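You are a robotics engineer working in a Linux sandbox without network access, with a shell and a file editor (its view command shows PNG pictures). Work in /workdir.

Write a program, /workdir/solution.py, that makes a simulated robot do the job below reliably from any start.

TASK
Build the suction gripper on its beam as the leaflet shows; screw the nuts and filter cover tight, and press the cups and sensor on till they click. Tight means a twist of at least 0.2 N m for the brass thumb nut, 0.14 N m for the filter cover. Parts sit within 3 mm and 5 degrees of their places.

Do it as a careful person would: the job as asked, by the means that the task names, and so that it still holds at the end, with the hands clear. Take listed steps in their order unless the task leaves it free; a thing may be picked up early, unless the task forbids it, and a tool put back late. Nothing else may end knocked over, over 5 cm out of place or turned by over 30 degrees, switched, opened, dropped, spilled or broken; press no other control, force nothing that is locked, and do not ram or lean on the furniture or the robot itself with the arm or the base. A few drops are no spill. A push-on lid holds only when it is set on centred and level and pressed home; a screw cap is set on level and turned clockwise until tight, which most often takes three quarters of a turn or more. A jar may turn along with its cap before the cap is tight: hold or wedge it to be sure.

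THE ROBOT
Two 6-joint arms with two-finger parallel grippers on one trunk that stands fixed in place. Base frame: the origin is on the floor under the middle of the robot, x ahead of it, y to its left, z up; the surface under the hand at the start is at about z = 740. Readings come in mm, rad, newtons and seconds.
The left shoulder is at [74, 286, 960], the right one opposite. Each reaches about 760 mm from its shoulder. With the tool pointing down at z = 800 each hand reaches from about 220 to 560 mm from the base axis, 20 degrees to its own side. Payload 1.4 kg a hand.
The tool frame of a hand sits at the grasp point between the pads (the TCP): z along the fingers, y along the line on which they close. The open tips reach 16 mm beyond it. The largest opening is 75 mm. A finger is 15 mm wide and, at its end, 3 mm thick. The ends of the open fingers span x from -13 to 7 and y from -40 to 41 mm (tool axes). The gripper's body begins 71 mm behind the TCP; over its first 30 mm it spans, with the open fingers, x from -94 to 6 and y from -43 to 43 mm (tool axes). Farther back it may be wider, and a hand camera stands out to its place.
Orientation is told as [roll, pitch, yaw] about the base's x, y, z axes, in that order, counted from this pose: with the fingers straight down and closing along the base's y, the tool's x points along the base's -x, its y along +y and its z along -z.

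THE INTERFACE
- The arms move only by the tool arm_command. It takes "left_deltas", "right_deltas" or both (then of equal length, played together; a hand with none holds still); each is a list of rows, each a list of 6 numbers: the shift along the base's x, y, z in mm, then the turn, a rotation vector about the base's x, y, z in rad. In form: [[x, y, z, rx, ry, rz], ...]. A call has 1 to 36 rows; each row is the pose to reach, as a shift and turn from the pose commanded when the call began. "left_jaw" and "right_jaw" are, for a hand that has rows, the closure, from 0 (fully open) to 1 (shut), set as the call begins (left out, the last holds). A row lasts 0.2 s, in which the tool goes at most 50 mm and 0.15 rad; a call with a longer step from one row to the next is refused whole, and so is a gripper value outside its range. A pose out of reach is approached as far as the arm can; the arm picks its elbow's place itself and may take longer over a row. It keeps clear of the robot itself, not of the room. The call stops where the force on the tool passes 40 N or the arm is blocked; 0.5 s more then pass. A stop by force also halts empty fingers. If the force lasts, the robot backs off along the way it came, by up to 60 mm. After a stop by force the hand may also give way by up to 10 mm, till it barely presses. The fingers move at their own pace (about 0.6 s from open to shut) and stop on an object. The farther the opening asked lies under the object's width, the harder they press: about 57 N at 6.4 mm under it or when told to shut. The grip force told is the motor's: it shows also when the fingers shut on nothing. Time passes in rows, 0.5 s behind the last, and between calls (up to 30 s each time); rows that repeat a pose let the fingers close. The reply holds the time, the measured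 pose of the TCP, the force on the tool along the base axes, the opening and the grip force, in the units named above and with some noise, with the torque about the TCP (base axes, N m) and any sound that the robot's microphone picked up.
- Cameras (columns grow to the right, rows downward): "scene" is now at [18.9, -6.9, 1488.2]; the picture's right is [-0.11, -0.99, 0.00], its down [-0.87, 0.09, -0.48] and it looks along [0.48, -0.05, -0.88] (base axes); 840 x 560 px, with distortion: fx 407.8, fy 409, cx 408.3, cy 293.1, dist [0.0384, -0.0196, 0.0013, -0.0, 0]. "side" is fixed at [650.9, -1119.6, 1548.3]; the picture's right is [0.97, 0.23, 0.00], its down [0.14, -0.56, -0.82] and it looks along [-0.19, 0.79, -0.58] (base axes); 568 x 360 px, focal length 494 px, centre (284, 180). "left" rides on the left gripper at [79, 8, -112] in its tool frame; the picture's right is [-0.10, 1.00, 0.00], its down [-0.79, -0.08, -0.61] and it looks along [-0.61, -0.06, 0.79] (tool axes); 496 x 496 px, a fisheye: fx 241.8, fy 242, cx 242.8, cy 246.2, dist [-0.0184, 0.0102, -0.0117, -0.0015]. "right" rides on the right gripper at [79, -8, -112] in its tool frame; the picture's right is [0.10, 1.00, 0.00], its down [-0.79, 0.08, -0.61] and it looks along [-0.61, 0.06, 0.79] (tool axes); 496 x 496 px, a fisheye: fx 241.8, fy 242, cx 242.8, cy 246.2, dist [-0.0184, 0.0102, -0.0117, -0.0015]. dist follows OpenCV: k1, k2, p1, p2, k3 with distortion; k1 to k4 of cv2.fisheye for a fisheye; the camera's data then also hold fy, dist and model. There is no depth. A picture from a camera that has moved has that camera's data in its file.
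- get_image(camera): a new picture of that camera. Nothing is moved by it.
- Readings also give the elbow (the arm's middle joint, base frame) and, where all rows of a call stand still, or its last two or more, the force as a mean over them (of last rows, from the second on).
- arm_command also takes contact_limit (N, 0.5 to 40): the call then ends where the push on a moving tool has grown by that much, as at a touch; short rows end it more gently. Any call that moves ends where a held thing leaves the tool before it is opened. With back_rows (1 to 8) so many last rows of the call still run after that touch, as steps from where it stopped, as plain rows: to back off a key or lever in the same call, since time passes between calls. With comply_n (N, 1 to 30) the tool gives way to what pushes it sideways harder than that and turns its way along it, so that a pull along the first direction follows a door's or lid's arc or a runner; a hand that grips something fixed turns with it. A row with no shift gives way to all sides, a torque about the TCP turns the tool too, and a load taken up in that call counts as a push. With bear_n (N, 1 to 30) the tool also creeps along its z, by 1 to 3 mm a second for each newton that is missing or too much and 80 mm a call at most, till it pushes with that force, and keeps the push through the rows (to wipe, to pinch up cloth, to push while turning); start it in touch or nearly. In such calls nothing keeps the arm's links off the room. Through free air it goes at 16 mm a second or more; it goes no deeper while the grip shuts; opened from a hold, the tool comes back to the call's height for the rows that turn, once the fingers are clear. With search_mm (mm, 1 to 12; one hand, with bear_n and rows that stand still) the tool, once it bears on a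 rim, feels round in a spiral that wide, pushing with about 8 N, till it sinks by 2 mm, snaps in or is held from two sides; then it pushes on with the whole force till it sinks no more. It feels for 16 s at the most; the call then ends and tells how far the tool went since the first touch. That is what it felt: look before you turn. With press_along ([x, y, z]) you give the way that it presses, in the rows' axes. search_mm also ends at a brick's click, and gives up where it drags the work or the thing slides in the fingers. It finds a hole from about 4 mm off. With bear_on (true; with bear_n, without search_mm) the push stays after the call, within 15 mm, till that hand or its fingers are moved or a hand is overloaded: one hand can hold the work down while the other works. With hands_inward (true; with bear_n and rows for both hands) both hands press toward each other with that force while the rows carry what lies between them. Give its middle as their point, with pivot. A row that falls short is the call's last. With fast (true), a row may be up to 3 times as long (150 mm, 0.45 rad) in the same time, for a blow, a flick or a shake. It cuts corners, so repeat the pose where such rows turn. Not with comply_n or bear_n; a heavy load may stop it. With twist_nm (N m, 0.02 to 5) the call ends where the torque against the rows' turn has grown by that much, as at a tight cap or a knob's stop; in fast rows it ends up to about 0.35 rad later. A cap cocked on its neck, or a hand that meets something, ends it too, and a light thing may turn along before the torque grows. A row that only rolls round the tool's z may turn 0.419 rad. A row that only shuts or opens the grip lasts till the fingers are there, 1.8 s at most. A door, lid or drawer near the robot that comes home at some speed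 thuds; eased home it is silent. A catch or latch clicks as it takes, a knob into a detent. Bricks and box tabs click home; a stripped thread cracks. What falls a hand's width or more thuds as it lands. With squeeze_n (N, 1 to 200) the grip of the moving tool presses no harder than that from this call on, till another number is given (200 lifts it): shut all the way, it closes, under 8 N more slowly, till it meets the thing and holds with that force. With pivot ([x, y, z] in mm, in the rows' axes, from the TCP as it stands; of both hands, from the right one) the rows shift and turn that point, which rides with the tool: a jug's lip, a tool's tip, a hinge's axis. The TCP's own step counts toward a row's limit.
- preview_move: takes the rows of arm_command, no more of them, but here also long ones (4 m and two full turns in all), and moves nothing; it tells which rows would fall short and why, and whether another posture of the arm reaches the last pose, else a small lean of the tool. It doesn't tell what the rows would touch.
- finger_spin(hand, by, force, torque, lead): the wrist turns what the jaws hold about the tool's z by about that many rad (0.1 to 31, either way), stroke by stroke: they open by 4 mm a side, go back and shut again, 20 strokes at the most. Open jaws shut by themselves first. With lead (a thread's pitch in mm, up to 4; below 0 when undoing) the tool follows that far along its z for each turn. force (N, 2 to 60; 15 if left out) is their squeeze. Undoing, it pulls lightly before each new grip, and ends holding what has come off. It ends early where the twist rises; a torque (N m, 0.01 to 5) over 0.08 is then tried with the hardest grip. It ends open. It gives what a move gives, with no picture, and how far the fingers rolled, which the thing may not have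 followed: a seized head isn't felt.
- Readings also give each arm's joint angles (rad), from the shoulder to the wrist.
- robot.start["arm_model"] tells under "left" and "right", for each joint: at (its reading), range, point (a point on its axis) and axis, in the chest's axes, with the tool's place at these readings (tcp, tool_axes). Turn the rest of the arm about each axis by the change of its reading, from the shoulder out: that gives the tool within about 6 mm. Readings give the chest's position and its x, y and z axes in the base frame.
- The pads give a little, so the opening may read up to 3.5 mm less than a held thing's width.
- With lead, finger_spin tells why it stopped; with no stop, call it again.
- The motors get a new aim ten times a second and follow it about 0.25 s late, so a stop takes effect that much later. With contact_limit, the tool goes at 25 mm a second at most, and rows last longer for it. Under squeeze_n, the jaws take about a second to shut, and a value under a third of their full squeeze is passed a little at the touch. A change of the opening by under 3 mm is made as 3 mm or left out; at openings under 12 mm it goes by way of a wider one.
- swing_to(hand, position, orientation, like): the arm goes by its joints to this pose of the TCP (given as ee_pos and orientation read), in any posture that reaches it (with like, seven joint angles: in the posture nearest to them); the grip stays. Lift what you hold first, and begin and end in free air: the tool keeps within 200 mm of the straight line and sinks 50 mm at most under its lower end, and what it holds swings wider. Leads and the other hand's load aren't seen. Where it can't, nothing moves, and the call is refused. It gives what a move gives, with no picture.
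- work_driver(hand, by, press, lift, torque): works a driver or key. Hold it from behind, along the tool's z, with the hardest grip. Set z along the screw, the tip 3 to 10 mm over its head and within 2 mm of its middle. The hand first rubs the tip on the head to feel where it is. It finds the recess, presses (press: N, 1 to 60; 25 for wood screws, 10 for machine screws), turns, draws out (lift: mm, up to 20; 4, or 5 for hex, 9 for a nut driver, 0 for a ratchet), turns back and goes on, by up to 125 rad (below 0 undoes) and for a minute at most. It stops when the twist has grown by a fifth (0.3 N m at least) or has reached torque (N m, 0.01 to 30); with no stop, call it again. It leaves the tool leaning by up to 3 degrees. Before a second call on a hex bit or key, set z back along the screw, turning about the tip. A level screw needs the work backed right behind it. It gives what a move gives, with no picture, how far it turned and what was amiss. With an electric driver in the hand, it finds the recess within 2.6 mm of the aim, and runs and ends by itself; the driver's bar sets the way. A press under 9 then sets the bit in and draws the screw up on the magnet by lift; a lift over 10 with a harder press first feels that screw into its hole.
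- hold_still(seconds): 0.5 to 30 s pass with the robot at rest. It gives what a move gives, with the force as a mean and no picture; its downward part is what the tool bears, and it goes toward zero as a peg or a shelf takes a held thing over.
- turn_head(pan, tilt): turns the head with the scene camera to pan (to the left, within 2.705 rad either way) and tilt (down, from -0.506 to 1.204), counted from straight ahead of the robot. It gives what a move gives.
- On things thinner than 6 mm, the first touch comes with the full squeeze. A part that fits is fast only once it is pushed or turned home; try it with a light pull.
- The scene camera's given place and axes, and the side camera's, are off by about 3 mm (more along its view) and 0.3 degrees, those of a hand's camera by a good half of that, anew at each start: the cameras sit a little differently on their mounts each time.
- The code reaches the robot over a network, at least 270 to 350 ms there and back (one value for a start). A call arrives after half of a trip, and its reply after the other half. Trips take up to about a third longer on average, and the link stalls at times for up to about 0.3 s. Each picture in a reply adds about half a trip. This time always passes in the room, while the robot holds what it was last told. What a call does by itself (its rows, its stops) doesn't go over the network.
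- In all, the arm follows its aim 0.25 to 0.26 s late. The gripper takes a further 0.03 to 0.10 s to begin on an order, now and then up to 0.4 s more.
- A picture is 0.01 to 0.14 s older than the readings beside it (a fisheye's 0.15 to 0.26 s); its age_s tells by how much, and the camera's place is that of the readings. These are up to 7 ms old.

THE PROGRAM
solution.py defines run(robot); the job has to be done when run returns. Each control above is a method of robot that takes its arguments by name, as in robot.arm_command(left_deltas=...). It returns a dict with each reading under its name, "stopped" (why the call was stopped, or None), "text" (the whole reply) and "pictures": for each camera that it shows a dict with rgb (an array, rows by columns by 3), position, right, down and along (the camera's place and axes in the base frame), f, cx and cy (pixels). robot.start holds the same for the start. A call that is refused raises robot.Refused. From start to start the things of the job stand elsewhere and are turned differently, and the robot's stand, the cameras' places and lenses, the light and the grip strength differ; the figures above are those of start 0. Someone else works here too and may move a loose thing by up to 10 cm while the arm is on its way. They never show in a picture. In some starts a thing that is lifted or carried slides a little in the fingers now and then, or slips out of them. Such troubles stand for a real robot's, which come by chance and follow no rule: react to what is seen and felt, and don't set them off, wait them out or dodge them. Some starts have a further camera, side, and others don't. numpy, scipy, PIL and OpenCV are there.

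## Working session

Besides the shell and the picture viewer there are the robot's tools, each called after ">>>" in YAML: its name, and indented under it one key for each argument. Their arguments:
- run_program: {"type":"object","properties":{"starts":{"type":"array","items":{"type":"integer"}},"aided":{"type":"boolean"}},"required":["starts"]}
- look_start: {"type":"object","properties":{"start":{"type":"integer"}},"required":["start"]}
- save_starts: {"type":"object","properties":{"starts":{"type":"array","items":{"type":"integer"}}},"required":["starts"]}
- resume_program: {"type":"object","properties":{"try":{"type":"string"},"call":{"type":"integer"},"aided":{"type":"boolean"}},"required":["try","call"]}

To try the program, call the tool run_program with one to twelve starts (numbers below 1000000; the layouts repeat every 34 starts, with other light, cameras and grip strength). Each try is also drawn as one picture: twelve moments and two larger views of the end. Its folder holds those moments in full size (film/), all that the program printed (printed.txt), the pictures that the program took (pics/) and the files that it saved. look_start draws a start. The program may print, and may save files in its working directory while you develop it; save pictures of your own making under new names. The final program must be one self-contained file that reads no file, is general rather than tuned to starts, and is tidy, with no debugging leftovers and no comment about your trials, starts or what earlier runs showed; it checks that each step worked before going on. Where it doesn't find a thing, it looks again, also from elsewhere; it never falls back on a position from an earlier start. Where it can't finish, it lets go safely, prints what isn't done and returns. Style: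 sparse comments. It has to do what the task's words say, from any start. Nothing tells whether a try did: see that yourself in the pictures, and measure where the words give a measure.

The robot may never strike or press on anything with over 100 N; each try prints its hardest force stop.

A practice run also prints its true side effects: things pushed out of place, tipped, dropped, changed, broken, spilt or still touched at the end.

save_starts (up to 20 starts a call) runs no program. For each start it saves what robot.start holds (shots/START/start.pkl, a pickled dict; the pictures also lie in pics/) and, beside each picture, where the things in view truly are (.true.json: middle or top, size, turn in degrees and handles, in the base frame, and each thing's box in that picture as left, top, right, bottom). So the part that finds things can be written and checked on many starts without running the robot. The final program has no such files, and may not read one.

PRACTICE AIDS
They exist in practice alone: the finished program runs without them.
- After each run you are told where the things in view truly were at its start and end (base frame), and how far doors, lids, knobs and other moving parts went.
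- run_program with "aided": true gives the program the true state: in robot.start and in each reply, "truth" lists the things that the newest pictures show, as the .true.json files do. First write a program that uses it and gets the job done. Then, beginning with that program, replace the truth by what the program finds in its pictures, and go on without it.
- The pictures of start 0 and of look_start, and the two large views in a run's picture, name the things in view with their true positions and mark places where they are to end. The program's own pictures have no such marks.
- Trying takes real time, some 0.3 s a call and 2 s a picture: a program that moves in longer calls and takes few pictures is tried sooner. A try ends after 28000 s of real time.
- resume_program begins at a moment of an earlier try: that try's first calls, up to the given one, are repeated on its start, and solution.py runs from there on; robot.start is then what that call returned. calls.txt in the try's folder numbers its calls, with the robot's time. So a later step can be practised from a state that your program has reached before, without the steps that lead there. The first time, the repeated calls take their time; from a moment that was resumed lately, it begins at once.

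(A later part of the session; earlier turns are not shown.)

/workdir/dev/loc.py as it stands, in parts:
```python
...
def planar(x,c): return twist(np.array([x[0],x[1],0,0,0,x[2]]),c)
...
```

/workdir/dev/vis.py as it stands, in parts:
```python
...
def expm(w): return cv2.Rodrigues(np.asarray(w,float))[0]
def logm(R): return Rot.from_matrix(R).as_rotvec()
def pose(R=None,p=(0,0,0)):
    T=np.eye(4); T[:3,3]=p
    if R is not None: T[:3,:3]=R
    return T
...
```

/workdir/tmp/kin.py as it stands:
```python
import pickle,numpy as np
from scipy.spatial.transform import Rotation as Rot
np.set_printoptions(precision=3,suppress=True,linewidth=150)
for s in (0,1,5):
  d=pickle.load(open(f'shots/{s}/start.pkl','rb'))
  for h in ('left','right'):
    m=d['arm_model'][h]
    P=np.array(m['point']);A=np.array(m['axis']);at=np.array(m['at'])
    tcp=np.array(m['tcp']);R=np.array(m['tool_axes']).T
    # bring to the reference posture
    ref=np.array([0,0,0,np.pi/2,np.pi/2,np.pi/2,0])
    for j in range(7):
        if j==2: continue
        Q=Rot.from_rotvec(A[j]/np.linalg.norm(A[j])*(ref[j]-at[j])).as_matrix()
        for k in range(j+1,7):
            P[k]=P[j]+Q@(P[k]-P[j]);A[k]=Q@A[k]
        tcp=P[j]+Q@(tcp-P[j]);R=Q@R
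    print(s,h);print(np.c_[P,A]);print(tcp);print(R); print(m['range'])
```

```bash
cd /workdir; cat dev/vis.py
```

```text
import numpy as np, cv2
from scipy.spatial.transform import Rotation as Rot
from kin import *

def unit(v):
    v=np.asarray(v,float); return v/(np.linalg.norm(v,axis=-1,keepdims=True)+1e-12)
def expm(w): return cv2.Rodrigues(np.asarray(w,float))[0]
def logm(R): return Rot.from_matrix(R).as_rotvec()
def pose(R=None,p=(0,0,0)):
    T=np.eye(4); T[:3,3]=p
    if R is not None: T[:3,:3]=R
    return T
def inv(T): return pose(T[:3,:3].T,-T[:3,:3].T@T[:3,3])
def app(T,X): return np.asarray(X,float)@T[:3,:3].T+T[:3,3]

class Lens:
    def __init__(s,p):
        s.f=np.array([p['f'],p.get('fy',p['f'])]); s.c=np.array([p['cx'],p['cy']])
        s.d=np.r_[p.get('dist',[]),np.zeros(5)][:5]; s.fish=p.get('model')=='fisheye'; s.size=p['rgb'].shape[1::-1]
    def project(s,X):
        x,y,z=X[...,0],X[...,1],X[...,2]; d=s.d
        if s.fish:
            r=np.hypot(x,y)+1e-9;t=np.minimum(np.arctan2(r,z),1.3);t2=t*t
            k=t*(1+t2*(d[0]+t2*(d[1]+t2*(d[2]+t2*d[3]))))/r
            u,v=x*k,y*k
        else:
            z=np.maximum(z,1e-3); u,v=x/z,y/z
            r2=np.minimum(u*u+v*v,2.);k=1+r2*(d[0]+r2*(d[1]+r2*d[4]))
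            u,v=u*k+2*d[2]*u*v+d[3]*(r2+2*u*u),v*k+d[2]*(r2+2*v*v)+2*d[3]*u*v
        return np.stack([u,v],-1)*s.f+s.c
    def rays(s,uv):
        m=(np.asarray(uv,float)-s.c)/s.f; a=m.copy()
        for _ in range(5):
            if s.fish:
                t=np.linalg.norm(a,axis=-1,keepdims=True)+1e-9
                D=np.concatenate([a*np.sin(t)/t,np.cos(t)],-1)
            else: D=np.concatenate([a,np.ones_like(a[...,:1])],-1)
            a=a+m-(s.project(D)-s.c)/s.f
        return unit(D)
def campose(p):
    U,_,V=np.linalg.svd(np.c_[p['right'],p['down'],p['along']])
    return pose(U@V,p['position'])

COL=dict(table=(180,172,140),alu=(160,165,170),jig=(75,85,92),steel=(150,152,152),black=(35,35,37),brass=(150,120,50),
         blue=(45,90,155),red=(160,50,42),yellow=(190,155,45),cover=(72,76,82),white=(205,205,200),plate=(135,143,148),finger=(50,50,50))
class Box:
    def __init__(s,mat,x,y,z,edges=True):
        s.mat=mat; s.lo=np.array([min(x),min(y),min(z)],float); s.hi=np.array([max(x),max(y),max(z)],float); s.use=edges
        s.c=(s.lo+s.hi)/2; s.r=np.linalg.norm(s.hi-s.c); s.n=np.maximum(np.round((s.hi-s.lo)/2.5),1).astype(int)
    def hit(s,o,D):
        D=np.where(abs(D)<1e-9,1e-9,D); a=(s.lo-o)/D; b=(s.hi-o)/D
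        n=np.minimum(a,b); t=n.max(1); k=n.argmax(1)
        ok=(t<np.maximum(a,b).min(1))&(t>0)
        return np.where(ok,t,np.inf),-np.sign(D)*(k[:,None]==np.arange(3))
    def edges(s,o):
        P,T=[],[]
        for a in range(3):
            b,c=(a+1)%3,(a+2)%3; t=(np.arange(s.n[a])+.5)/s.n[a]
            for u in (s.lo[b],s.hi[b]):
                for v in (s.lo[c],s.hi[c]):
                    X=np.zeros((len(t),3)); X[:,a]=s.lo[a]+t*(s.hi[a]-s.lo[a]); X[:,b]=u; X[:,c]=v
                    P.append(X); T.append(np.tile(np.eye(3)[a],(len(t),1)))
        return np.vstack(P),np.vstack(T)
class Cone:
    def __init__(s,mat,xy,z0,z1,r0,r1=None,edges=True):
        s.mat=mat; s.b=np.array([*xy,z0],float); s.h=z1-z0; s.r0=r0; s.r1=r0 if r1 is None else r1; s.k=(s.r1-s.r0)/s.h; s.use=edges
        s.c=s.b+[0,0,s.h/2]; s.r=np.hypot(s.h/2,max(s.r0,s.r1)); s.n=[int(max(4*s.r0,8)),int(max(4*s.r1,8)),int(max(s.h/1.3,1))]
    def hit(s,o,D):
        o=o-s.b; q=s.r0+s.k*o[2]
        A=D[:,0]**2+D[:,1]**2-(s.k*D[:,2])**2; A=np.where(abs(A)<1e-9,1e-9,A)
        B=D[:,0]*o[0]+D[:,1]*o[1]-q*s.k*D[:,2]; disc=B*B-A*(o[0]**2+o[1]**2-q*q)
        t=(-B-np.sqrt(np.maximum(disc,0)))/A; P=o+t[:,None]*D
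        t=np.where((disc>0)&(t>0)&(P[:,2]>=0)&(P[:,2]<=s.h),t,np.inf)
        N=unit(np.c_[P[:,:2],-s.k*np.hypot(P[:,0],P[:,1])])
        if not 0<=o[2]<=s.h:
            z,r,sg=(s.h,s.r1,1) if o[2]>s.h else (0,s.r0,-1)
            tc=(z-o[2])/np.where(abs(D[:,2])<1e-9,1e-9,D[:,2])
            cap=(tc>0)&(np.hypot(o[0]+tc*D[:,0],o[1]+tc*D[:,1])<r)
            t=np.where(cap,tc,t); N[cap]=(0,0,sg)
        return t,N
    def edges(s,o):
        P,T=[],[]
        for z,r,n in ((0,s.r0,s.n[0]),(s.h,s.r1,s.n[1])):
            a=np.arange(n)*2*np.pi/n
            P.append(np.c_[r*np.cos(a),r*np.sin(a),np.full(n,z)]); T.append(np.c_[-np.sin(a),np.cos(a),0*a])
        o=o-s.b; w=np.arccos(np.clip((s.r0+s.k*o[2])/(np.hypot(o[0],o[1])+1e-9),-1,1)); z=(np.arange(s.n[2])+.5)*s.h/s.n[2]
        for a in np.arctan2(o[1],o[0])+np.array([-w,w]):
            r=s.r0+s.k*z
            P.append(np.c_[r*np.cos(a),r*np.sin(a),z]); T.append(np.tile(unit([s.k*np.cos(a),s.k*np.sin(a),1]),(len(z),1)))
        return np.vstack(P)+s.b,np.vstack(T)

def cast(scene,o,D):
    t=np.where(D[:,2]<-1e-3,(740-o[2])/np.minimum(D[:,2],-1e-3),1e5)
    col=np.tile(np.array(COL['table'],float),(len(D),1)); who=np.full(len(D),-1)
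    for i,(prims,T) in enumerate(scene):
        R=T[:3,:3]; ob=(o-T[:3,3])@R; Db=D@R
        for p in prims:
            v=p.c-ob; vv=v@v
            k=np.flatnonzero(Db@v>np.sqrt(max(vv-p.r**2,0))-1e-6) if vv>p.r**2 else np.arange(len(D))
            if not len(k): continue
            tp,N=p.hit(ob,Db[k]); m=tp<t[k]; k=k[m]
            t[k]=tp[m]; who[k]=-2 if p.mat=='steel' else i
            col[k]=np.array(COL[p.mat])*(.68+.32*(N[m]@R[2]))[:,None]
    return t,col,who
def edges(prims,T,o):
    ob=(o-T[:3,3])@T[:3,:3]
    E=[p.edges(ob) for p in prims if p.use]
    return np.vstack([e[0] for e in E]),np.vstack([e[1] for e in E])
def render(scene,lens,C):
    g=np.stack(np.meshgrid(np.arange(lens.size[0]),np.arange(lens.size[1])),-1).reshape(-1,2)
    t,col,who=cast(scene,C[:3,3],lens.rays(g)@C[:3,:3].T)
    return col.reshape(lens.size[1],lens.size[0],3).astype(np.uint8)

def white(c):
    m=c.mean(-1,keepdims=True)
    return c-m+.45*m
def gauge(a,b):
    """colour weights under which a step from colour a to b reads 1; blind to shade beside a strong colour"""
    sa,sb=(np.ptp(c,axis=1)/c.max(1) for c in(a,b))
    u=unit(np.where((sa>sb)[:,None],b,a)); step=b-a
    hue=step-u*(step*u).sum(1,keepdims=True)
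    strong=(np.maximum(sa,sb)>.5)&(np.linalg.norm(hue,axis=1)>8)
    d=unit(np.where(strong[:,None],hue+.08*step,white(white(step))))
    return d/np.maximum((d*step).sum(1,keepdims=True),1)
def contour(scene,i,lens,C,free):
    """visible edge samples of body i: index, body points, body tangents, colour gauge, weight"""
    prims,T=scene[i]; o=C[:3,3]
    P,G=edges(prims,T,o); M=inv(C)@T
    Xc=app(M,P); uv=lens.project(Xc)
    tan=lens.project(app(M,P+.1*G))-uv; dist=np.linalg.norm(Xc,axis=1)
    span=np.linalg.norm(tan,axis=1)*10
    n=unit(tan)@[[0,1],[-1,0]]
    ij=np.clip(np.round(uv).astype(int),0,np.array(lens.size)-1)
    k=np.flatnonzero(free[ij[:,1],ij[:,0]]&(Xc[:,2]>0)&(span*dist/lens.f[0]>.25))
    D=np.vstack([unit(Xc[k])]+[lens.rays(uv[k]+a*n[k]) for a in (-.3,.3,-2.2,2.2)])@C[:3,:3].T
    t,col,who=cast(scene,o,D); t=t.reshape(5,-1); col=col.reshape(5,-1,3); shiny=(who==-2).reshape(5,-1)
    size=np.linalg.norm(white(col[2]-col[1]),axis=1); g=gauge(col[1],col[2])
    far=np.maximum(abs(((col[3]-col[1])*g).sum(1)),abs(((col[4]-col[2])*g).sum(1)))
    ok=(t[0]>dist[k]-.3)&(size>14)&(far<.7)&~shiny[1]&~shiny[2]
    k=k[ok]
    return dict(k=k,P=P[k],G=G[k],step=g[ok],w=np.minimum(span[k]*1.2,1.))
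def normals(lens,M,e):
    uv=lens.project(app(M,e['P']))
    return uv,unit(lens.project(app(M,e['P']+.1*e['G']))-uv)@[[0,1],[-1,0]]
def profiles(img,uv,n,step,reach,h=.5):
    """edge response across each sample, about 1 where it is as expected"""
    s=np.arange(-reach-2*h,reach+2.1*h,h); t=n@[[0,-1],[1,0]]; v=0
    for a in (-1,0,1):
        m=(uv[:,None]+s[None,:,None]*n[:,None]+a*t[:,None]).astype(np.float32)
        v=v+cv2.remap(img,m[...,0],m[...,1],cv2.INTER_LINEAR,borderMode=cv2.BORDER_REPLICATE)/3
    v=np.einsum('nsc,nc->ns',v,step)
    return s[2:-2],(v[:,4:]-v[:,:-4]+2*(v[:,3:-1]-v[:,1:-3]))/(8*h)*3.2
def prep(rgb):
    f=rgb.astype(np.float32); r,g,b=cv2.split(cv2.blur(f,(5,5)))
    m=(r>1.08*b)&(r<1.9*b)&(g>.8*r)&(g<1.08*r)&(g>45)
    if m.sum()>500:
        m&=g>np.percentile(g[m],40)
        f=f*(np.array(COL['table'])/np.median(f[m],0)).astype(np.float32)
    return f
def match(img,uv,n,step,reach):
    s,a=profiles(img,uv,n,step,reach)
    q=np.minimum(a,1.)-.25*np.clip(a-2,0,2)
    pk=np.zeros_like(a,bool); pk[:,1:-1]=(a[:,1:-1]>=a[:,:-2])&(a[:,1:-1]>a[:,2:])&(q[:,1:-1]>.15)
    sc=np.where(pk,np.sqrt(np.maximum(q,0))*np.exp(-.5*(s/(.7*reach))**2),0)
    j=np.clip(sc.argmax(1),1,len(s)-2); r=np.arange(len(j))
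    l,c,u=a[r,j-1],a[r,j],a[r,j+1]
    d=s[j]+(s[1]-s[0])*np.clip(.5*(l-u)/np.minimum(l-2*c+u,-1e-6),-.5,.5)
    return d,np.where(sc[r,j]>0,np.clip(q[r,j]*1.5,0,1),0)

FINGER=np.array([(9,3,18),(-5,3,18),(-5,-1,18),(9,-1,18),(14,-1,-70),(-62,-1,-70),(-62,18,-70),(14,18,-70)],float)
class View:
    def __init__(s,pic,state=None,hand=None):
        s.lens=Lens(pic); s.rgb=pic['rgb']; s.img=prep(s.rgb); s.C=campose(pic); s.hand=hand
        m=np.zeros(s.rgb.shape[:2],np.uint8)
        if hand is None: m[4:-4,4:-4]=1
        else:
            cv2.circle(m,(247,247),250,1,-1); m[:3]=m[-3:]=0; m[:,:3]=m[:,-3:]=0
            s.q=np.delete(state[hand+'_joint angles'],2); s.open=state[hand+'_opening']
            M=inv(MOUNT[hand]); t=np.linspace(0,1,6)[:,None,None,None]
            body=np.array([(x,y,z) for x in(8,-94) for y in(-46,46) for z in(-69,-100)],float)
            wrist=np.array([(x,y,z) for x in(-10,-70) for y in(-30,30) for z in(-90,-260)],float)
            for X in [(FINGER+[0,s.open/2,0])*[1,g,1] for g in(-1,1)]+[body,wrist]:
                uv=s.lens.project(app(M,(X[:,None]*t+X[None]*(1-t)).reshape(-1,3)))
                cv2.fillConvexPoly(m,cv2.convexHull(np.round(uv).astype(np.int32)),0)
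            m=cv2.erode(m,np.ones((3,3),np.uint8))
        s.free=m>0
def mount(g):
    a=unit([-.6117,.0594*g,.7888]); r=np.array([.0976*g,.9952,0]); r=unit(r-a*(a@r))
    return pose(np.c_[r,np.cross(a,r),a],[78.5,-7.8*g,-112.3])
MOUNT={h:mount(g) for h,g in SG.items()}
def twist(x,c):
    R=expm(x[3:6]); return pose(R,c+x[:3]-R@c)
def fit(view,scene,idx,move,sigma,reaches,C=None,x=None,px=.8):
    """move(x) shifts the bodies idx in the world; x has the prior deviation sigma (or information matrix)"""
    C=view.C if C is None else C; W=inv(C); lens=view.lens
    L=np.diag(1/np.asarray(sigma,float)**2) if np.ndim(sigma)==1 else sigma
    x=np.zeros(len(L)) if x is None else np.array(x,float); eps=1e-3/np.sqrt(np.diag(L))
    H=L*0; score=0; n_ok=0; e=None; last=None
    for reach in reaches:
        D=move(x)
        if e is None or np.abs(lens.project(app(W@D,e['P']))-last).max()>2.5:
            sc=[(p,D@T) if i in idx else (p,T) for i,(p,T) in enumerate(scene)]
            E=[contour(sc,i,lens,C,view.free) for i in idx]
            for i,a in zip(idx,E): a['P']=app(scene[i][1],a['P']); a['G']=a['G']@scene[i][1][:3,:3].T
            e={k:np.concatenate([a[k] for a in E]) for k in('P','G','step','w')}
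            if len(e['P'])<8: return dict(x=x,H=L*0,score=0.,n=0,D=D,cost=0.)
            last=lens.project(app(W@D,e['P']))
        uv,n=normals(lens,W@D,e)
        d,q=match(view.img,uv,n,e['step'],reach)
        J=np.stack([((lens.project(app(W@move(x+a),e['P']))-uv)*n).sum(1)/a.sum() for a in np.diag(eps)],1)
        dx=0*x; s=max(.3*reach,.5)
        for _ in range(4):
            r=d-J@dx; w=q*e['w']/(1+(r/s)**2)**2
            H=(J*w[:,None]).T@J/(px*max(1,s))**2/4
            dx=np.linalg.solve(H+L,(J*w[:,None]).T@d/(px*max(1,s))**2/4-L@x)
        x=x+dx; r=d-J@dx
        score=float((e['w']*q*np.exp(-.5*(r/.7)**2)).sum()/e['w'].sum()); n_ok=e['w'].sum()
    return dict(x=x,H=H,score=score,n=n_ok,D=move(x),cost=float(x@L@x),uv=uv+n*(J@dx)[:,None],res=r,q=q)
def overlay(view,scene,idx,C=None,k=2):
    C=view.C if C is None else C
    im=cv2.resize(np.clip(255*(view.rgb[:,:,::-1]/255.)**.8,0,255).astype(np.uint8),None,fx=k,fy=k,interpolation=cv2.INTER_CUBIC)
    for i in idx:
        e=contour(scene,i,view.lens,C,view.free)
        if not len(e['k']): continue
        uv,n=normals(view.lens,inv(C)@scene[i][1],e); d,q=match(view.img,uv,n,e['step'],2.5)
        for u,a,b in zip(uv,d,q): cv2.circle(im,tuple(np.round(k*(u+.5)-.5).astype(int)),1 if k>2 else 0,(0,255,0) if b>0 and abs(a)<.7 else (0,255,255) if b>0 else (0,0,255),-1)
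    return im[::-1,::-1].copy() if view.hand else im
```

```bash
cd /workdir; cat dev/mod.py dev/loc.py dev/ex.py dev/show.py solution.py
```

```text
from vis import *
DIM=dict(bw=15,bl=220,b0=12.5,b1=42.5,jw=26,jl=236,j1=4.5,e0=221,e1=232,ew=20,eh=22.5,gy=92.4,gl=12,g0=15.3,g1=25.3,gh=27,
          s1=46,s2=138,sr=3,sh=67,fy=-198,fr=14.3,fh=46.5,tr=11,th=53,pr=3.3,ph=68,n0=188,n1=208,nr=2.5,nh=52,
  aw=11,al=70,a0=8,a1=20,l0=16,l1=21,lw=11,ay=56,hr=7,hh=24,mr=5.5,mh=37.5,kr=2.9,kh=46.8,
  c0=7,cz0=8,c1=10.3,cz1=11.5,c2=7.5,cz2=15.5,c3=11,cz3=22.5,
  u0=7,uz=4,u1=12.5,uh=13.5,wr=7.9,wh=22,v0=15,vz=12,v1=14,vh=36,sx=17,sy=18,sz=20)
def beam(d):
    g=type('G',(),d)
    P=[Box('alu',(-g.bw,g.bw),(-g.bl,g.bl),(g.b0,g.b1)),Box('jig',(-g.jw,g.jw),(-g.jl,g.jl),(0,g.j1))]
    for s in(-1,1):
        P.append(Box('jig',(-g.ew,g.ew),(s*g.e0,s*g.e1),(g.j1,g.eh)))
        for u in(-1,1): P.append(Box('jig',(u*g.g0,u*g.g1),(s*g.gy-g.gl,s*g.gy+g.gl),(g.j1,g.gh)))
        for y in(g.s1,g.s2): P.append(Cone('steel',(0,s*y),g.b1,g.sh,g.sr))
    P+=[Cone('black',(0,g.fy),g.b1,g.fh,g.fr),Cone('black',(0,g.fy),g.fh,g.th,g.tr),Cone('brass',(0,g.fy),g.th,g.ph-1.5,g.pr),Cone('brass',(0,g.fy),g.ph-1.5,g.ph,g.pr,g.pr-1.3)]
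    P+=[Cone('steel',(0,y),g.b1,g.nh,g.nr) for y in(g.n0,g.n1)]
    return P
def arm(d):
    g=type('G',(),d)
    P=[Box('blue',(-g.aw,g.aw),(-g.al,g.al),(g.a0,g.a1))]
    for s in(-1,1):
        c=(0,s*g.ay)
        P+=[Box('blue',(-g.lw,g.lw),(s*g.l0,s*g.l1),(0,g.a0)),Cone('brass',c,g.a1,g.hh,g.hr),Cone('steel',c,g.hh,g.mh,g.mr),Cone('brass',c,g.mh,g.kh-1.5,g.kr),Cone('brass',c,g.kh-1.5,g.kh,g.kr,g.kr-1.3)]
    return P
def lathe(mat,prof): return [Cone(mat,(0,0),a[0],b[0],a[1],b[1]) for a,b in zip(prof,prof[1:]) if b[0]>a[0]]
def cup(d):
    g=type('G',(),d); return lathe('red',[(0,g.c0),(g.cz0,g.c0),(g.cz1,g.c1),(g.cz2,g.c2),(g.cz3,g.c3)])
def nut(d):
    g=type('G',(),d); return lathe('brass',[(0,g.u0),(g.uz,g.u0),(g.uz,g.u1),(g.uh,g.u1)])
def filt(d):
    g=type('G',(),d); return lathe('white',[(0,g.wr),(g.wh,g.wr)])
def cover(d):
    g=type('G',(),d); return lathe('cover',[(0,g.v0),(g.vz,g.v0),(g.vz,g.v1),(g.vh,g.v1)])
def sensor(d):
    g=type('G',(),d); return [Box('yellow',(-g.sx,g.sx),(-g.sy,g.sy),(0,g.sz))]
from mod import *
BEAM=beam(DIM)
def planar(x,c): return twist(np.array([x[0],x[1],0,0,0,x[2]]),c)
def find_beam(v):
    T=pose(None,(540,0,740)); e=contour([(BEAM,T)],0,v.lens,v.C,v.free)
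    k=np.flatnonzero(np.random.default_rng(0).random(len(e['w']))<e['w']*500/e['w'].sum())
    e={a:b[k] for a,b in e.items()}
    img=cv2.GaussianBlur(v.img,(0,0),1.); W=inv(v.C); out=[]
    for yaw in np.radians([-4,-2,0,2,4]):
      for x in range(380,720,3):
        uv,n=normals(v.lens,W@pose(rz(yaw),(x,0,740)),e)
        ys=np.arange(-120,121,6)
        uv=v.lens.project(app(W,e['P']@rz(yaw).T+np.c_[0*ys+x,ys,0*ys+740][:,None]))
        a,b=(cv2.remap(img,*(uv+g*n).astype(np.float32).transpose(2,0,1),cv2.INTER_LINEAR,borderMode=cv2.BORDER_REPLICATE) for g in(-2,2))
        s=np.clip(((b-a)*e['step']).sum(2),-.3,.7).mean(1); out.append((s.max(),x,ys[s.argmax()],yaw))
    best=None
    for s,x,y,yaw in sorted(out)[-4:]:
        T=pose(rz(yaw),(x,y,740))
        r=fit(v,[(BEAM,T)],[0],lambda d:twist(d,T[:3,3]),[10,10,3,.004,.004,.02],[4,3,2,2,2])
        if best is None or r['score']>best[0]: best=r['score'],r['D']@T
    return best
if __name__=='__main__':
    import pickle,time
    res={}
    for s in range(36):
        d=pickle.load(open(f'/workdir/shots/{s}/start.pkl','rb'));t=time.time();o=[]
        for c in('scene','side'):
            sc,T=find_beam(View(d['pictures'][c])); o+=[round(sc,2),np.round(T[:3,3]),np.round(np.degrees(logm(T[:3,:3]))[2],1)]
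            if c=='scene': res[s]=T
        print(s,*o,round(time.time()-t,1))
    pickle.dump(res,open('/workdir/tmp/beams.pkl','wb'))
import numpy as np, pickle
from kin import *
class X:
    def __init__(s, robot):
        s.r=robot; s.last=robot.start; s.log=[]
        s.cmd={h:s.pose(h) for h in SG}
    def pose(s,h): return np.array(s.last[h+'_ee_pos']),rot(s.last[h+'_orientation'])
    def rows(s,h,path):
        p0,r0=s.cmd[h]
        return [[float(v) for v in np.r_[p-p0,Rot.from_matrix(R@r0.T).as_rotvec()]] for p,R in path]
    def play(s,h,path,say=True,**kw):
        r=s.r.arm_command(**{h+'_deltas':s.rows(h,path)},**kw); s.last=r
        short=[k for k in r if 'out of reach' in k]
        s.cmd[h]=s.pose(h) if (r['stopped'] or short) else path[-1]
        p,R=s.pose(h)
        if say: print('t',r['t'],h,'err',np.round(p-path[-1][0],1),np.round(np.degrees(Rot.from_matrix(R@path[-1][1].T).as_rotvec()),1),'F',r[h+'_contact_force'],r[h+'_torque'],'op',r[h+'_opening'],r[h+'_grip_force'],r['stopped'],[r[k] for k in short])
        return r
    def go(s,h,p,R,step=40,hold=0,**kw):
        p=np.array(p,float); p0,r0=s.cmd[h]
        w=Rot.from_matrix(R@r0.T).as_rotvec()
        n=int(max(np.linalg.norm(p-p0)/step,np.linalg.norm(w)/.13))+1
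        path=[(p0+(p-p0)*t,Rot.from_rotvec(w*t).as_matrix()@r0) for t in np.arange(1,n+1)/n]
        m=min(margin(h,*a) for a in path)
        if m<0: print('MARGIN',m,p)
        path+= [path[-1]]*hold
        for i in range(0,len(path),36): r=s.play(h,path[i:i+36],**kw)
        return r
    def look(s,h,tag=''):
        r=s.r.get_image(camera=h)
        s.log.append(dict(tag=tag,cam=h,pic=r['pictures'][h],state={k:v for k,v in s.last.items() if k not in('pictures','truth')},truth=r.get('truth')))
        return r['pictures'][h]
    def save(s): pickle.dump(s.log,open('log.pkl','wb'))
def lean(h,p,deg,roll=0,az=None):
    if az is None: az=np.arctan2(p[1]+300*SG[h],p[0]-60)
    return rz(az)@ry(-np.radians(deg))@rz(np.radians(roll))@R0
import sys,pickle,cv2,numpy as np
def sheet(ims,cols):
    h=max(i.shape[0] for i in ims);w=max(i.shape[1] for i in ims)
    ims=[cv2.copyMakeBorder(i,0,h-i.shape[0],0,w-i.shape[1],0) for i in ims]
    while len(ims)%cols: ims.append(ims[0]*0)
    return np.vstack([np.hstack(ims[i:i+cols]) for i in range(0,len(ims),cols)])
if __name__=='__main__':
    L=pickle.load(open(sys.argv[1]+'/log.pkl','rb'))
    idx=eval(sys.argv[2]); sc=float(sys.argv[3]); cols=int(sys.argv[4])
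    crop=eval(sys.argv[5]) if len(sys.argv)>5 else (0,0,9999,9999)
    ims=[]
    for i in idx:
        im=L[i]['pic']['rgb'][:,:,::-1]
        if L[i]['cam'] in('left','right'): im=im[::-1,::-1]
        im=im[crop[1]:crop[3],crop[0]:crop[2]]
        im=cv2.resize(im,None,fx=sc,fy=sc,interpolation=cv2.INTER_CUBIC)
        cv2.putText(im,f"{i} {L[i]['tag']}",(5,20),0,.6,(0,255,255),2); ims.append(im)
    cv2.imwrite('/workdir/tmp/a.png',sheet(ims,cols))
import os; os.environ['OMP_NUM_THREADS']=os.environ['OPENBLAS_NUM_THREADS']='1'
import sys,time; sys.path.insert(0,'/workdir/dev')
from ex import *
from loc import *
def run(robot):
    print('wall',time.time())
    x=X(robot)
    sc,B=find_beam(View(robot.start['pictures']['scene'])); bx,by=B[:2,3]
    x.B=B
    def v(h,p,deg,roll=0,az=None):
        p=np.array(p,float)
        while margin(h,p,lean(h,p,deg,roll,az))<.06 and deg<60: deg+=2
        x.go(h,p,lean(h,p,deg,roll,az),hold=1); x.look(h)
    x.go('left',[300,380,980],R0)
    for h,g in(('right',-1),('left',1)):
        v(h,[bx-120,g*200,980],10,az=0)
        v(h,[bx-20,g*200,950],20,az=0)
        v(h,[bx,by+g*180,870],20,az=0)
        v(h,[bx-10,by+g*150,870],20,roll=50)
        v(h,[bx-10,by+g*150,870],20,roll=-50)
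        v(h,[bx-20,by+g*60,870],25)
        v(h,[bx+20,by+g*40,880],40)
        v(h,[bx-150,by+g*60,870],10,az=0)
        v(h,[bx-200,g*300,870],15,az=-g*.6)
        v(h,[bx-30,g*360,870],20,az=-g*.7)
        x.go(h,[300,g*380,950],R0)
    x.save(); print('wall',time.time())
```

View /workdir/start0/pics/000_scene.png

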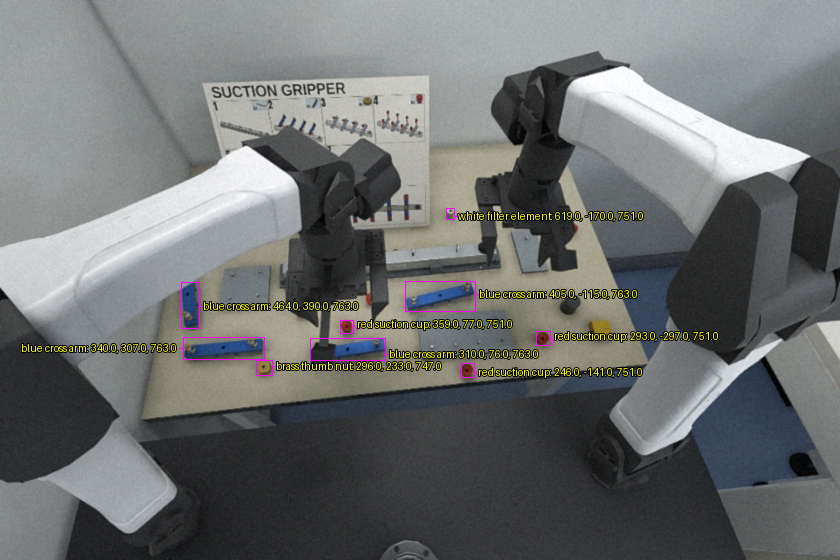

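View /workdir/start0/pics/000_side.png

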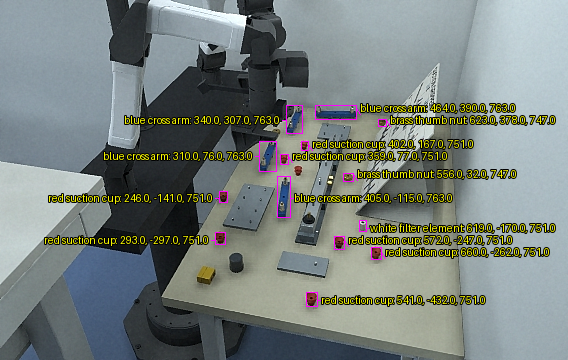

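```bash
cd /workdir; python3 dev/show.py runs/005_start0 "range(12)" 0.8 4; cat tmp/c1.py; cat shots/0/pics/*scene*.true.json 2>/dev/null | head -c 1500; ls shots/0 shots/0/pics
```

```text
import sys;sys.path.insert(0,'dev')
from loc import *
import pickle,time
np.set_printoptions(precision=1,suppress=True,linewidth=170)
rng=np.random.default_rng(0)
Bs=pickle.load(open('tmp/beams.pkl','rb'))
for s in map(int,sys.argv[1:]):
    L=pickle.load(open(f'runs/007_start{s}/log.pkl','rb'))
    TB=pose(None,[*Bs[s][:2,3],740]);sc=[(BEAM,TB)];out=[];prev=np.zeros(6)
    for i,l in enumerate(L):
        v=View(l['pic'],l['state'],l['cam']);c=v.C[:3,3];best=None
        for k in range(40):
            r=fit(v,sc,[0],lambda x:twist(x,c),[15,15,15,.1,.1,.1],[16,12,8,6,4,3,2,2],x=np.r_[rng.normal(0,4,3),rng.normal(0,.04,3)] if k else prev)
            if best is None or r['score']>best['score']: best=r
            if best['score']>.8 or (k>8 and best['score']>.7): break
        prev=best['x']
        print(s,i,l['cam'],k,round(best['score'],2),best['x'][:3],np.degrees(best['x'][3:]))
        out.append(dict(h=l['cam'],q=v.q,C0=v.C,C=inv(best['D'])@v.C,H=best['H'],score=best['score'],B=TB,state=l['state']))
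    pickle.dump(out,open(f'tmp/cal{s}.pkl','wb'))
{"time_s": 0.0, "things": [{"name": "blue cross arm", "centre": [405.0, -115.0, 763.0], "size": [22.0, 140.0, 47.0], "yaw": 9.0, "tilt": 0, "foot_top_z": [740.0, 787.0], "box": [405, 281, 475, 311]}, {"name": "blue cross arm", "centre": [310.0, 76.0, 763.0], "size": [22.0, 140.0, 47.0], "yaw": -177.0, "tilt": 0, "foot_top_z": [740.0, 787.0], "box": [310, 338, 385, 360]}, {"name": "blue cross arm", "centre": [464.0, 390.0, 763.0], "size": [22.0, 140.0, 47.0], "yaw": -78.0, "tilt": 0, "foot_top_z": [740.0, 787.0], "box": [181, 282, 199, 328]}, {"name": "blue cross arm", "centre": [340.0, 307.0, 763.0], "size": [22.0, 140.0, 47.0], "yaw": 0.0, "tilt": 0, "foot_top_z": [740.0, 787.0], "box": [183, 337, 264, 359]}, {"name": "white filter element", "centre": [619.0, -170.0, 751.0], "size": [16.0, 15.0, 22.0], "yaw": -147.0, "tilt": 0, "foot_top_z": [740.0, 762.0], "box": [446, 208, 454, 219]}, {"name": "brass thumb nut", "centre": [623.0, 378.0, 747.0], "size": [26.0, 24.0, 14.0], "yaw": 13.0, "tilt": 0, "foot_top_z": [740.0, 754.0]}, {"name": "red suction cup", "centre": [541.0, -432.0, 751.0], "size": [22.0, 21.0, 23.0], "yaw": -36.0, "tilt": 0, "foot_top_z": [740.0, 763.0]}, {"name": "red suction cup", "centre": [660.0, -262.0, 751.0], "size": [22.0, 21.0, 23.0], "yaw": 101.0, "tilt": 0, "foot_top_z": [740.0, 763.0]}, {"name": "brass thumb nut", "centre": [556.0, 32.0, 747.0], "size": [26.0, 24.0, 14.0], "yaw": 22.0, "tilt": 0, "foot_top_z": [740.0, 754.0]}, {"name": "red suctioshots/0:
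pics
start.pkl

shots/0/pics:
000_left.json
000_left.png
000_left.true.json
000_right.json
000_right.png
000_right.true.json
000_scene.json
000_scene.png
000_scene.true.json
000_side.json
000_side.png
000_side.true.json
```

View /workdir/tmp/a.png

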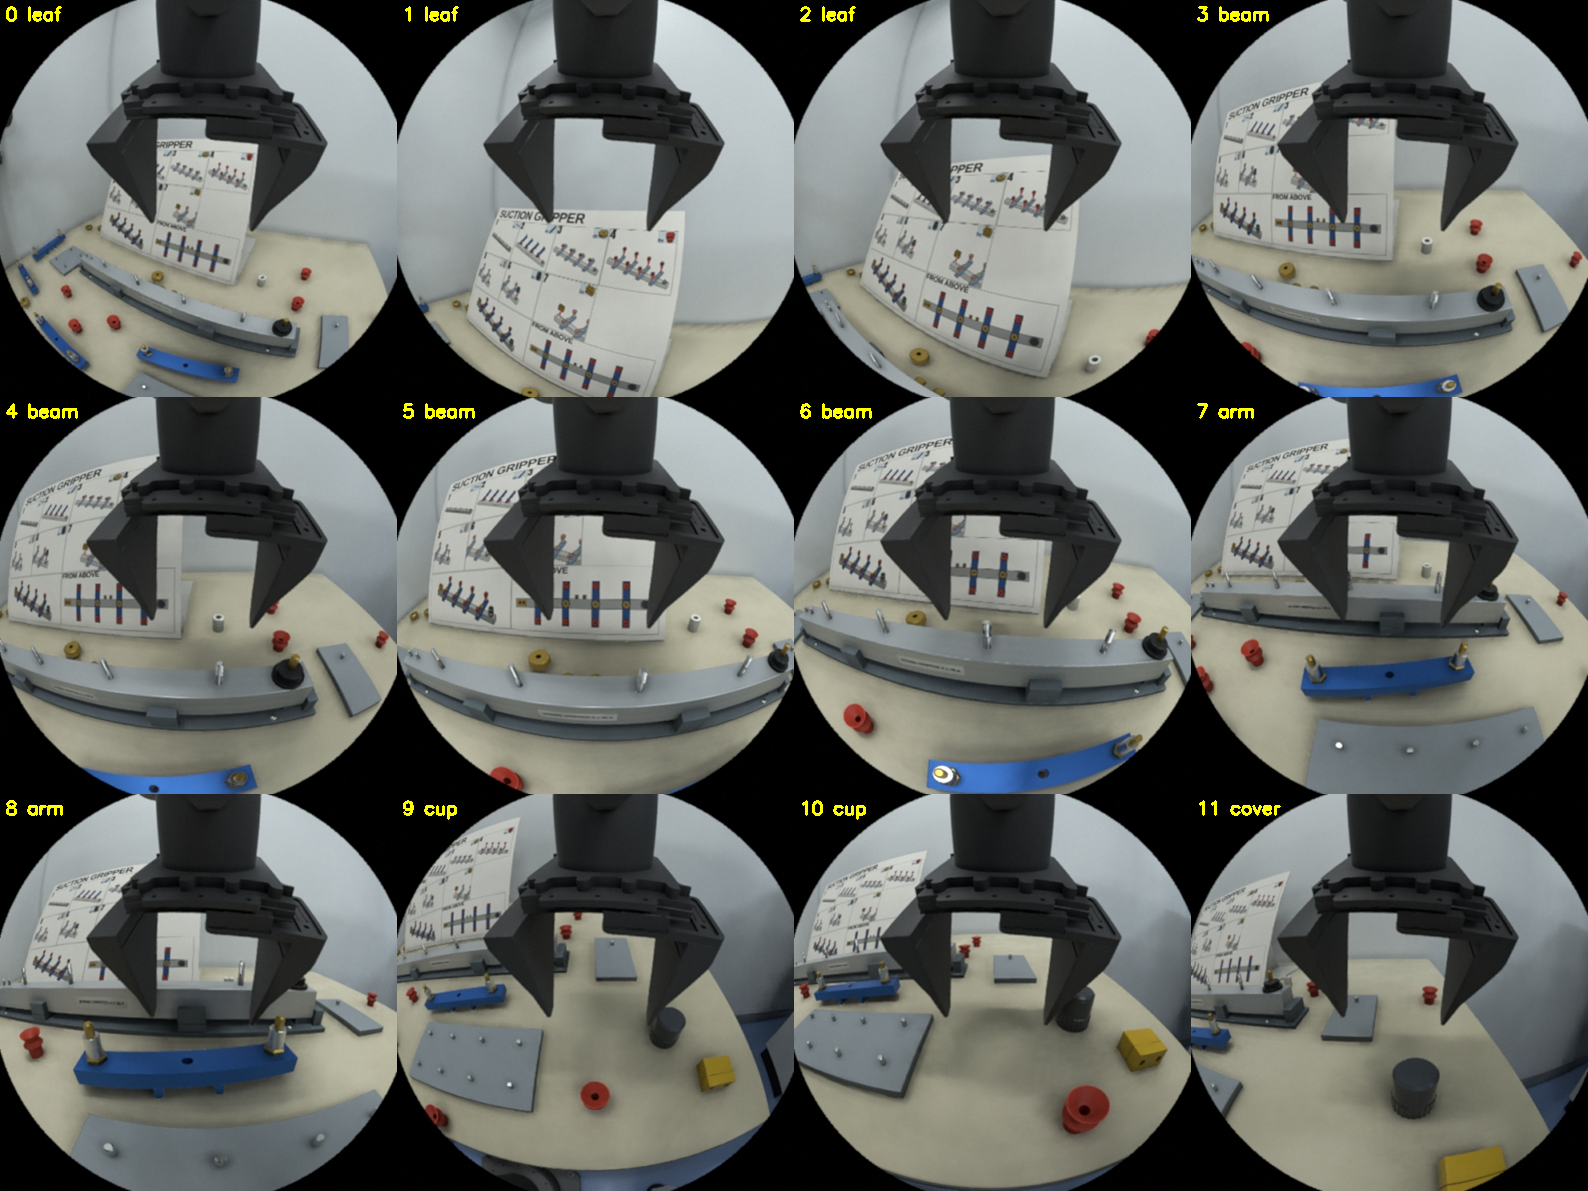

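```bash
cd /workdir; cat > tmp/km.py <<'E'
import sys;sys.path.insert(0,'dev')
from loc import *
import pickle
from scipy.optimize import least_squares
np.set_printoptions(precision=2,suppress=True,linewidth=190)
def chain(h,q):
    s=SG[h]; A=[];P=[]
    p=np.array([60,-300*s,960.]);A.append(np.array([0,0,s]));P.append(p)
    R=rz(s*q[0]); p=p+R@[20,0,0];A.append(R[:,1]);P.append(p)
    R=R@ry(q[1]); p=p+R@[0,0,264];A.append(R[:,1]);P.append(p)
    R=R@ry(q[2]-np.pi/2); p=p+R@[245,0,60];A.append(R[:,1]);P.append(p)
    R=R@ry(q[3]-np.pi/2); p=p+R@[0,0,-74];A.append(-s*R[:,0]);P.append(p)
    R=R@rx(-s*(q[4]-np.pi/2));A.append(-s*R[:,2]);P.append(p)
    R=R@rz(-s*q[5])
    return np.array(A),np.array(P),pose(R@R0,p+R@[-44,0,-166.3])
def grav(h,q):
    A,P,T=chain(h,q)
    com=[(P[1]+P[2])/2,(P[2]+P[3])/2,(P[3]+P[4])/2,app(T,[-35,0,-100])]; m=[1.4,1.0,.45,.9]; first=[1,2,3,5]
    return np.array([sum(A[j]@np.cross(c-P[j],[0,0,-9.81e-3*mm]) for c,mm,f in zip(com,m,first) if j<=f) for j in range(6)])
D={s:pickle.load(open(f'tmp/cal{s}.pkl','rb')) for s in(1,3,4,12)}
if __name__=='__main__':
  for use_g in(0,1):
    for s,L in D.items():
        L=[l for l in L if l['score']>.55]
        def res(x,raw=False):
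            out=[];B=planar(x[:3],L[0]['B'][:3,3]);rw=[]
            for l in L:
                k=3+18*(l['h']=='left');o=x[k:k+6];mt=x[k+6:k+12];g=x[k+12:k+18]
                T0=chain(l['h'],l['q'])[2]
                T=chain(l['h'],l['q']+o+use_g*g*grav(l['h'],l['q']))[2]
                C=inv(B)@T@inv(T0)@l['C0']@pose(expm(mt[3:]),mt[:3])
                E=l['C']@inv(C); c=l['C'][:3,3]
                e=np.r_[c-C[:3,3],logm(E[:3,:3])]
                W=np.linalg.cholesky(np.linalg.inv(np.linalg.inv(l['H']+1e-9*np.eye(6))+np.diag([.2]*3+[.001]*3)**2)).T
                out.append(W@e); rw.append(np.r_[e[:3],np.degrees(e[3:])])
            if raw: return np.array(rw),np.array(out)
            sig=np.r_[10,10,.02,np.tile(np.r_[[.06]*6,[1.7]*3,[.003]*3,[.01]*6],2)]
            return np.r_[np.concatenate(out),x/sig]
        r=least_squares(res,np.zeros(39),x_scale=np.r_[1,1,.002,np.tile(np.r_[[.002]*6,[1]*3,[.002]*3,[.001]*6],2)],loss='soft_l1',f_scale=3)
        x=r.x;e,w=res(x,True)
        print(s,len(L),'beam',x[:2],np.degrees(x[2]),'rms',np.sqrt((e**2).mean(0)),'chi',np.sqrt((w**2).mean()))
        for k in(3,21): print('   off',np.degrees(x[k:k+6]),'mount',x[k+6:k+9],np.degrees(x[k+9:k+12]),'g',1e3*x[k+12:k+18])
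        if use_g and s==3: print(e)
E
export OMP_NUM_THREADS=1 OPENBLAS_NUM_THREADS=1; time python3 tmp/km.py
```

```text
1 20 beam [-11.73 -10.01] -0.7490178971428998 rms [3.97 2.54 3.18 0.37 1.05 0.3 ] chi 6.0061479061281915
   off [-1.33  0.94 -2.74  6.65 -0.64 -4.27] mount [ 8.25 -5.83 12.35] [ 0.06 -0.27 -0.37] g [-0.  0.  0.  0. -0.  0.]
   off [ 0.68  0.69 -0.04  1.06 -0.27 -3.08] mount [ 0.36  1.1  -6.81] [-0.33  0.18  0.13] g [0. 0. 0. 0. 0. 0.]
3 20 beam [-10.09 -20.21] -1.6864945966574643 rms [3.27 2.15 2.18 0.43 0.61 0.3 ] chi 1.8383912331547576
   off [-2.05  0.29  0.89  1.72 -1.41 -5.33] mount [ 3.25 -1.41 -3.3 ] [-0.21 -0.24 -0.28] g [-0.  0. -0. -0. -0.  0.]
   off [ 1.74  0.63 -0.66 -0.63  0.22  0.42] mount [ 1.42  3.17 -3.76] [-0.    0.21  0.1 ] g [0. 0. 0. 0. 0. 0.]
4 20 beam [-2.32  4.17] 0.6743338450552349 rms [2.31 1.87 2.   0.31 0.43 0.32] chi 1.8493118631628478
   off [ 0.33  0.06  0.38 -2.   -0.85  2.79] mount [ 2.23  0.72 -5.21] [-0.37 -0.06 -0.09] g [ 0. -0.  0. -0.  0. -0.]
   off [-1.    0.98 -0.45  0.55 -0.25 -0.59] mount [-1.25  2.22 -4.89] [-0.37  0.12  0.12] g [0. 0. 0. 0. 0. 0.]
12 20 beam [ 2.52 13.26] 1.7876816587510342 rms [2.28 2.25 2.44 0.34 0.45 0.31] chi 1.713365795700763
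   off [ 2.72 -0.01  0.36 -3.34  2.3   1.24] mount [ 0.36  0.65 -3.15] [-0.14 -0.08 -0.05] g [ 0.  0. -0.  0.  0. -0.]
   off [-1.82  0.43  0.3   1.34 -0.54 -3.99] mount [-1.31  0.25 -4.58] [-0.04  0.12  0.15] g [0. 0. 0. 0. 0. 0.]
1 20 beam [-10.1  -7.6] -0.06008460288376704 rms [3.1  3.15 3.97 0.4  1.08 0.32] chi 5.514641933978004
   off [-0.98  2.57 13.14  7.3  -0.38 -4.61] mount [ 6.54 -2.62  3.63] [-0.34 -0.07 -0.18] g [ -0.     3.1  -74.32  46.21  -4.93  -0.56]
   off [ 0.37 -1.3   1.41  0.91 -0.21 -2.75] mount [-0.09 -0.89 -3.09] [-0.2   0.13  0.11] g [ 0.    1.77 -2.51  8.41  7.83  6.7 ]
3 20 beam [-11.63 -19.08] -1.5140536740928068 rms [3.17 1.99 2.33 0.36 0.64 0.28] chi 1.7075541855908036
   off [-1.83 -0.97  2.38  1.68 -1.37 -5.27] mount [ 3.13 -2.8  -0.75] [-0.09 -0.26 -0.29] g [-0.    1.25 -4.24 11.25 -8.2   6.26]
   off [ 1.76 -1.6   1.92 -0.7   0.34  0.59] mount [ 1.7   1.16 -1.01] [0.15 0.16 0.07] g [ 0.    2.52 -6.7   9.71 15.55  6.11]
[[-5.43  4.26  0.49 -0.19 -0.62 -0.19]
 [-4.59  2.34  0.34  0.03 -0.5  -0.02]
 [-2.39  0.16  0.63 -0.08 -0.57 -0.16]
 [-1.47  1.45  0.04 -0.49 -0.32 -0.41]
 [-3.69  1.32 -2.05 -0.51 -0.94  0.13]
 [-1.12  1.51  0.49 -0.28 -0.5  -0.32]
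 [-2.29  2.45 -0.12 -0.42 -0.75 -0.15]
 [ 0.78  2.84 -2.21 -0.36 -0.35 -0.27]
 [-3.82  2.66  0.1  -0.39 -0.41 -0.41]
 [-7.69  0.9   3.29 -0.6  -1.62 -0.25]
 [ 4.34 -2.43  4.86  0.25  0.92  0.19]
 [ 1.27 -1.76  1.16 -0.01  0.37 -0.13]
 [-0.3  -1.03  0.96 -0.05  0.11 -0.09]
 [-2.05  0.7   0.23  0.03 -0.17 -0.36]
 [-1.64  1.54 -1.48 -0.61 -0.3   0.29]
 [ 0.2  -1.45  1.94  0.35  0.13  0.35]
 [-1.17 -1.35  1.78  0.55 -0.11  0.5 ]
 [ 3.57 -0.29  1.83 -0.16  0.6   0.06]
 [-0.85 -2.81  6.53  0.44  0.86  0.52]
 [-2.52  1.62  2.57  0.27 -0.42  0.09]]
4 20 beam [-3.95  4.27] 0.6807844878999412 rms [2.29 1.77 1.92 0.28 0.48 0.31] chi 1.7647161676034322
   off [ 0.44 -1.53  2.44 -2.24 -0.79  2.88] mount [ 2.04  0.31 -4.32] [-0.24 -0.04 -0.08] g [-0.    1.84 -4.97  3.16 10.66  6.77]
   off [-0.9  -1.24  2.61  0.32 -0.18 -0.48] mount [-1.27  0.45 -2.35] [-0.28  0.12  0.13] g [ 0.    2.34 -8.23 13.38  1.48  6.75]
12 20 beam [ 1.36 13.71] 1.8972470170176556 rms [2.36 2.03 2.87 0.3  0.55 0.31] chi 1.6437884000126526
   off [ 2.86 -0.96  0.39 -3.26  2.31  1.25] mount [ 0.54 -0.6  -0.85] [-0.07 -0.12 -0.08] g [-0.    0.8   1.02  6.6  -1.06  5.61]
   off [-1.8  -0.88  1.08  1.41 -0.49 -3.88] mount [-1.41 -1.18 -2.49] [0.06 0.11 0.14] g [-0.    1.38 -1.28  5.13 16.49  7.74]
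real	0m52.227s
user	0m52.110s
sys	0m0.056s
```

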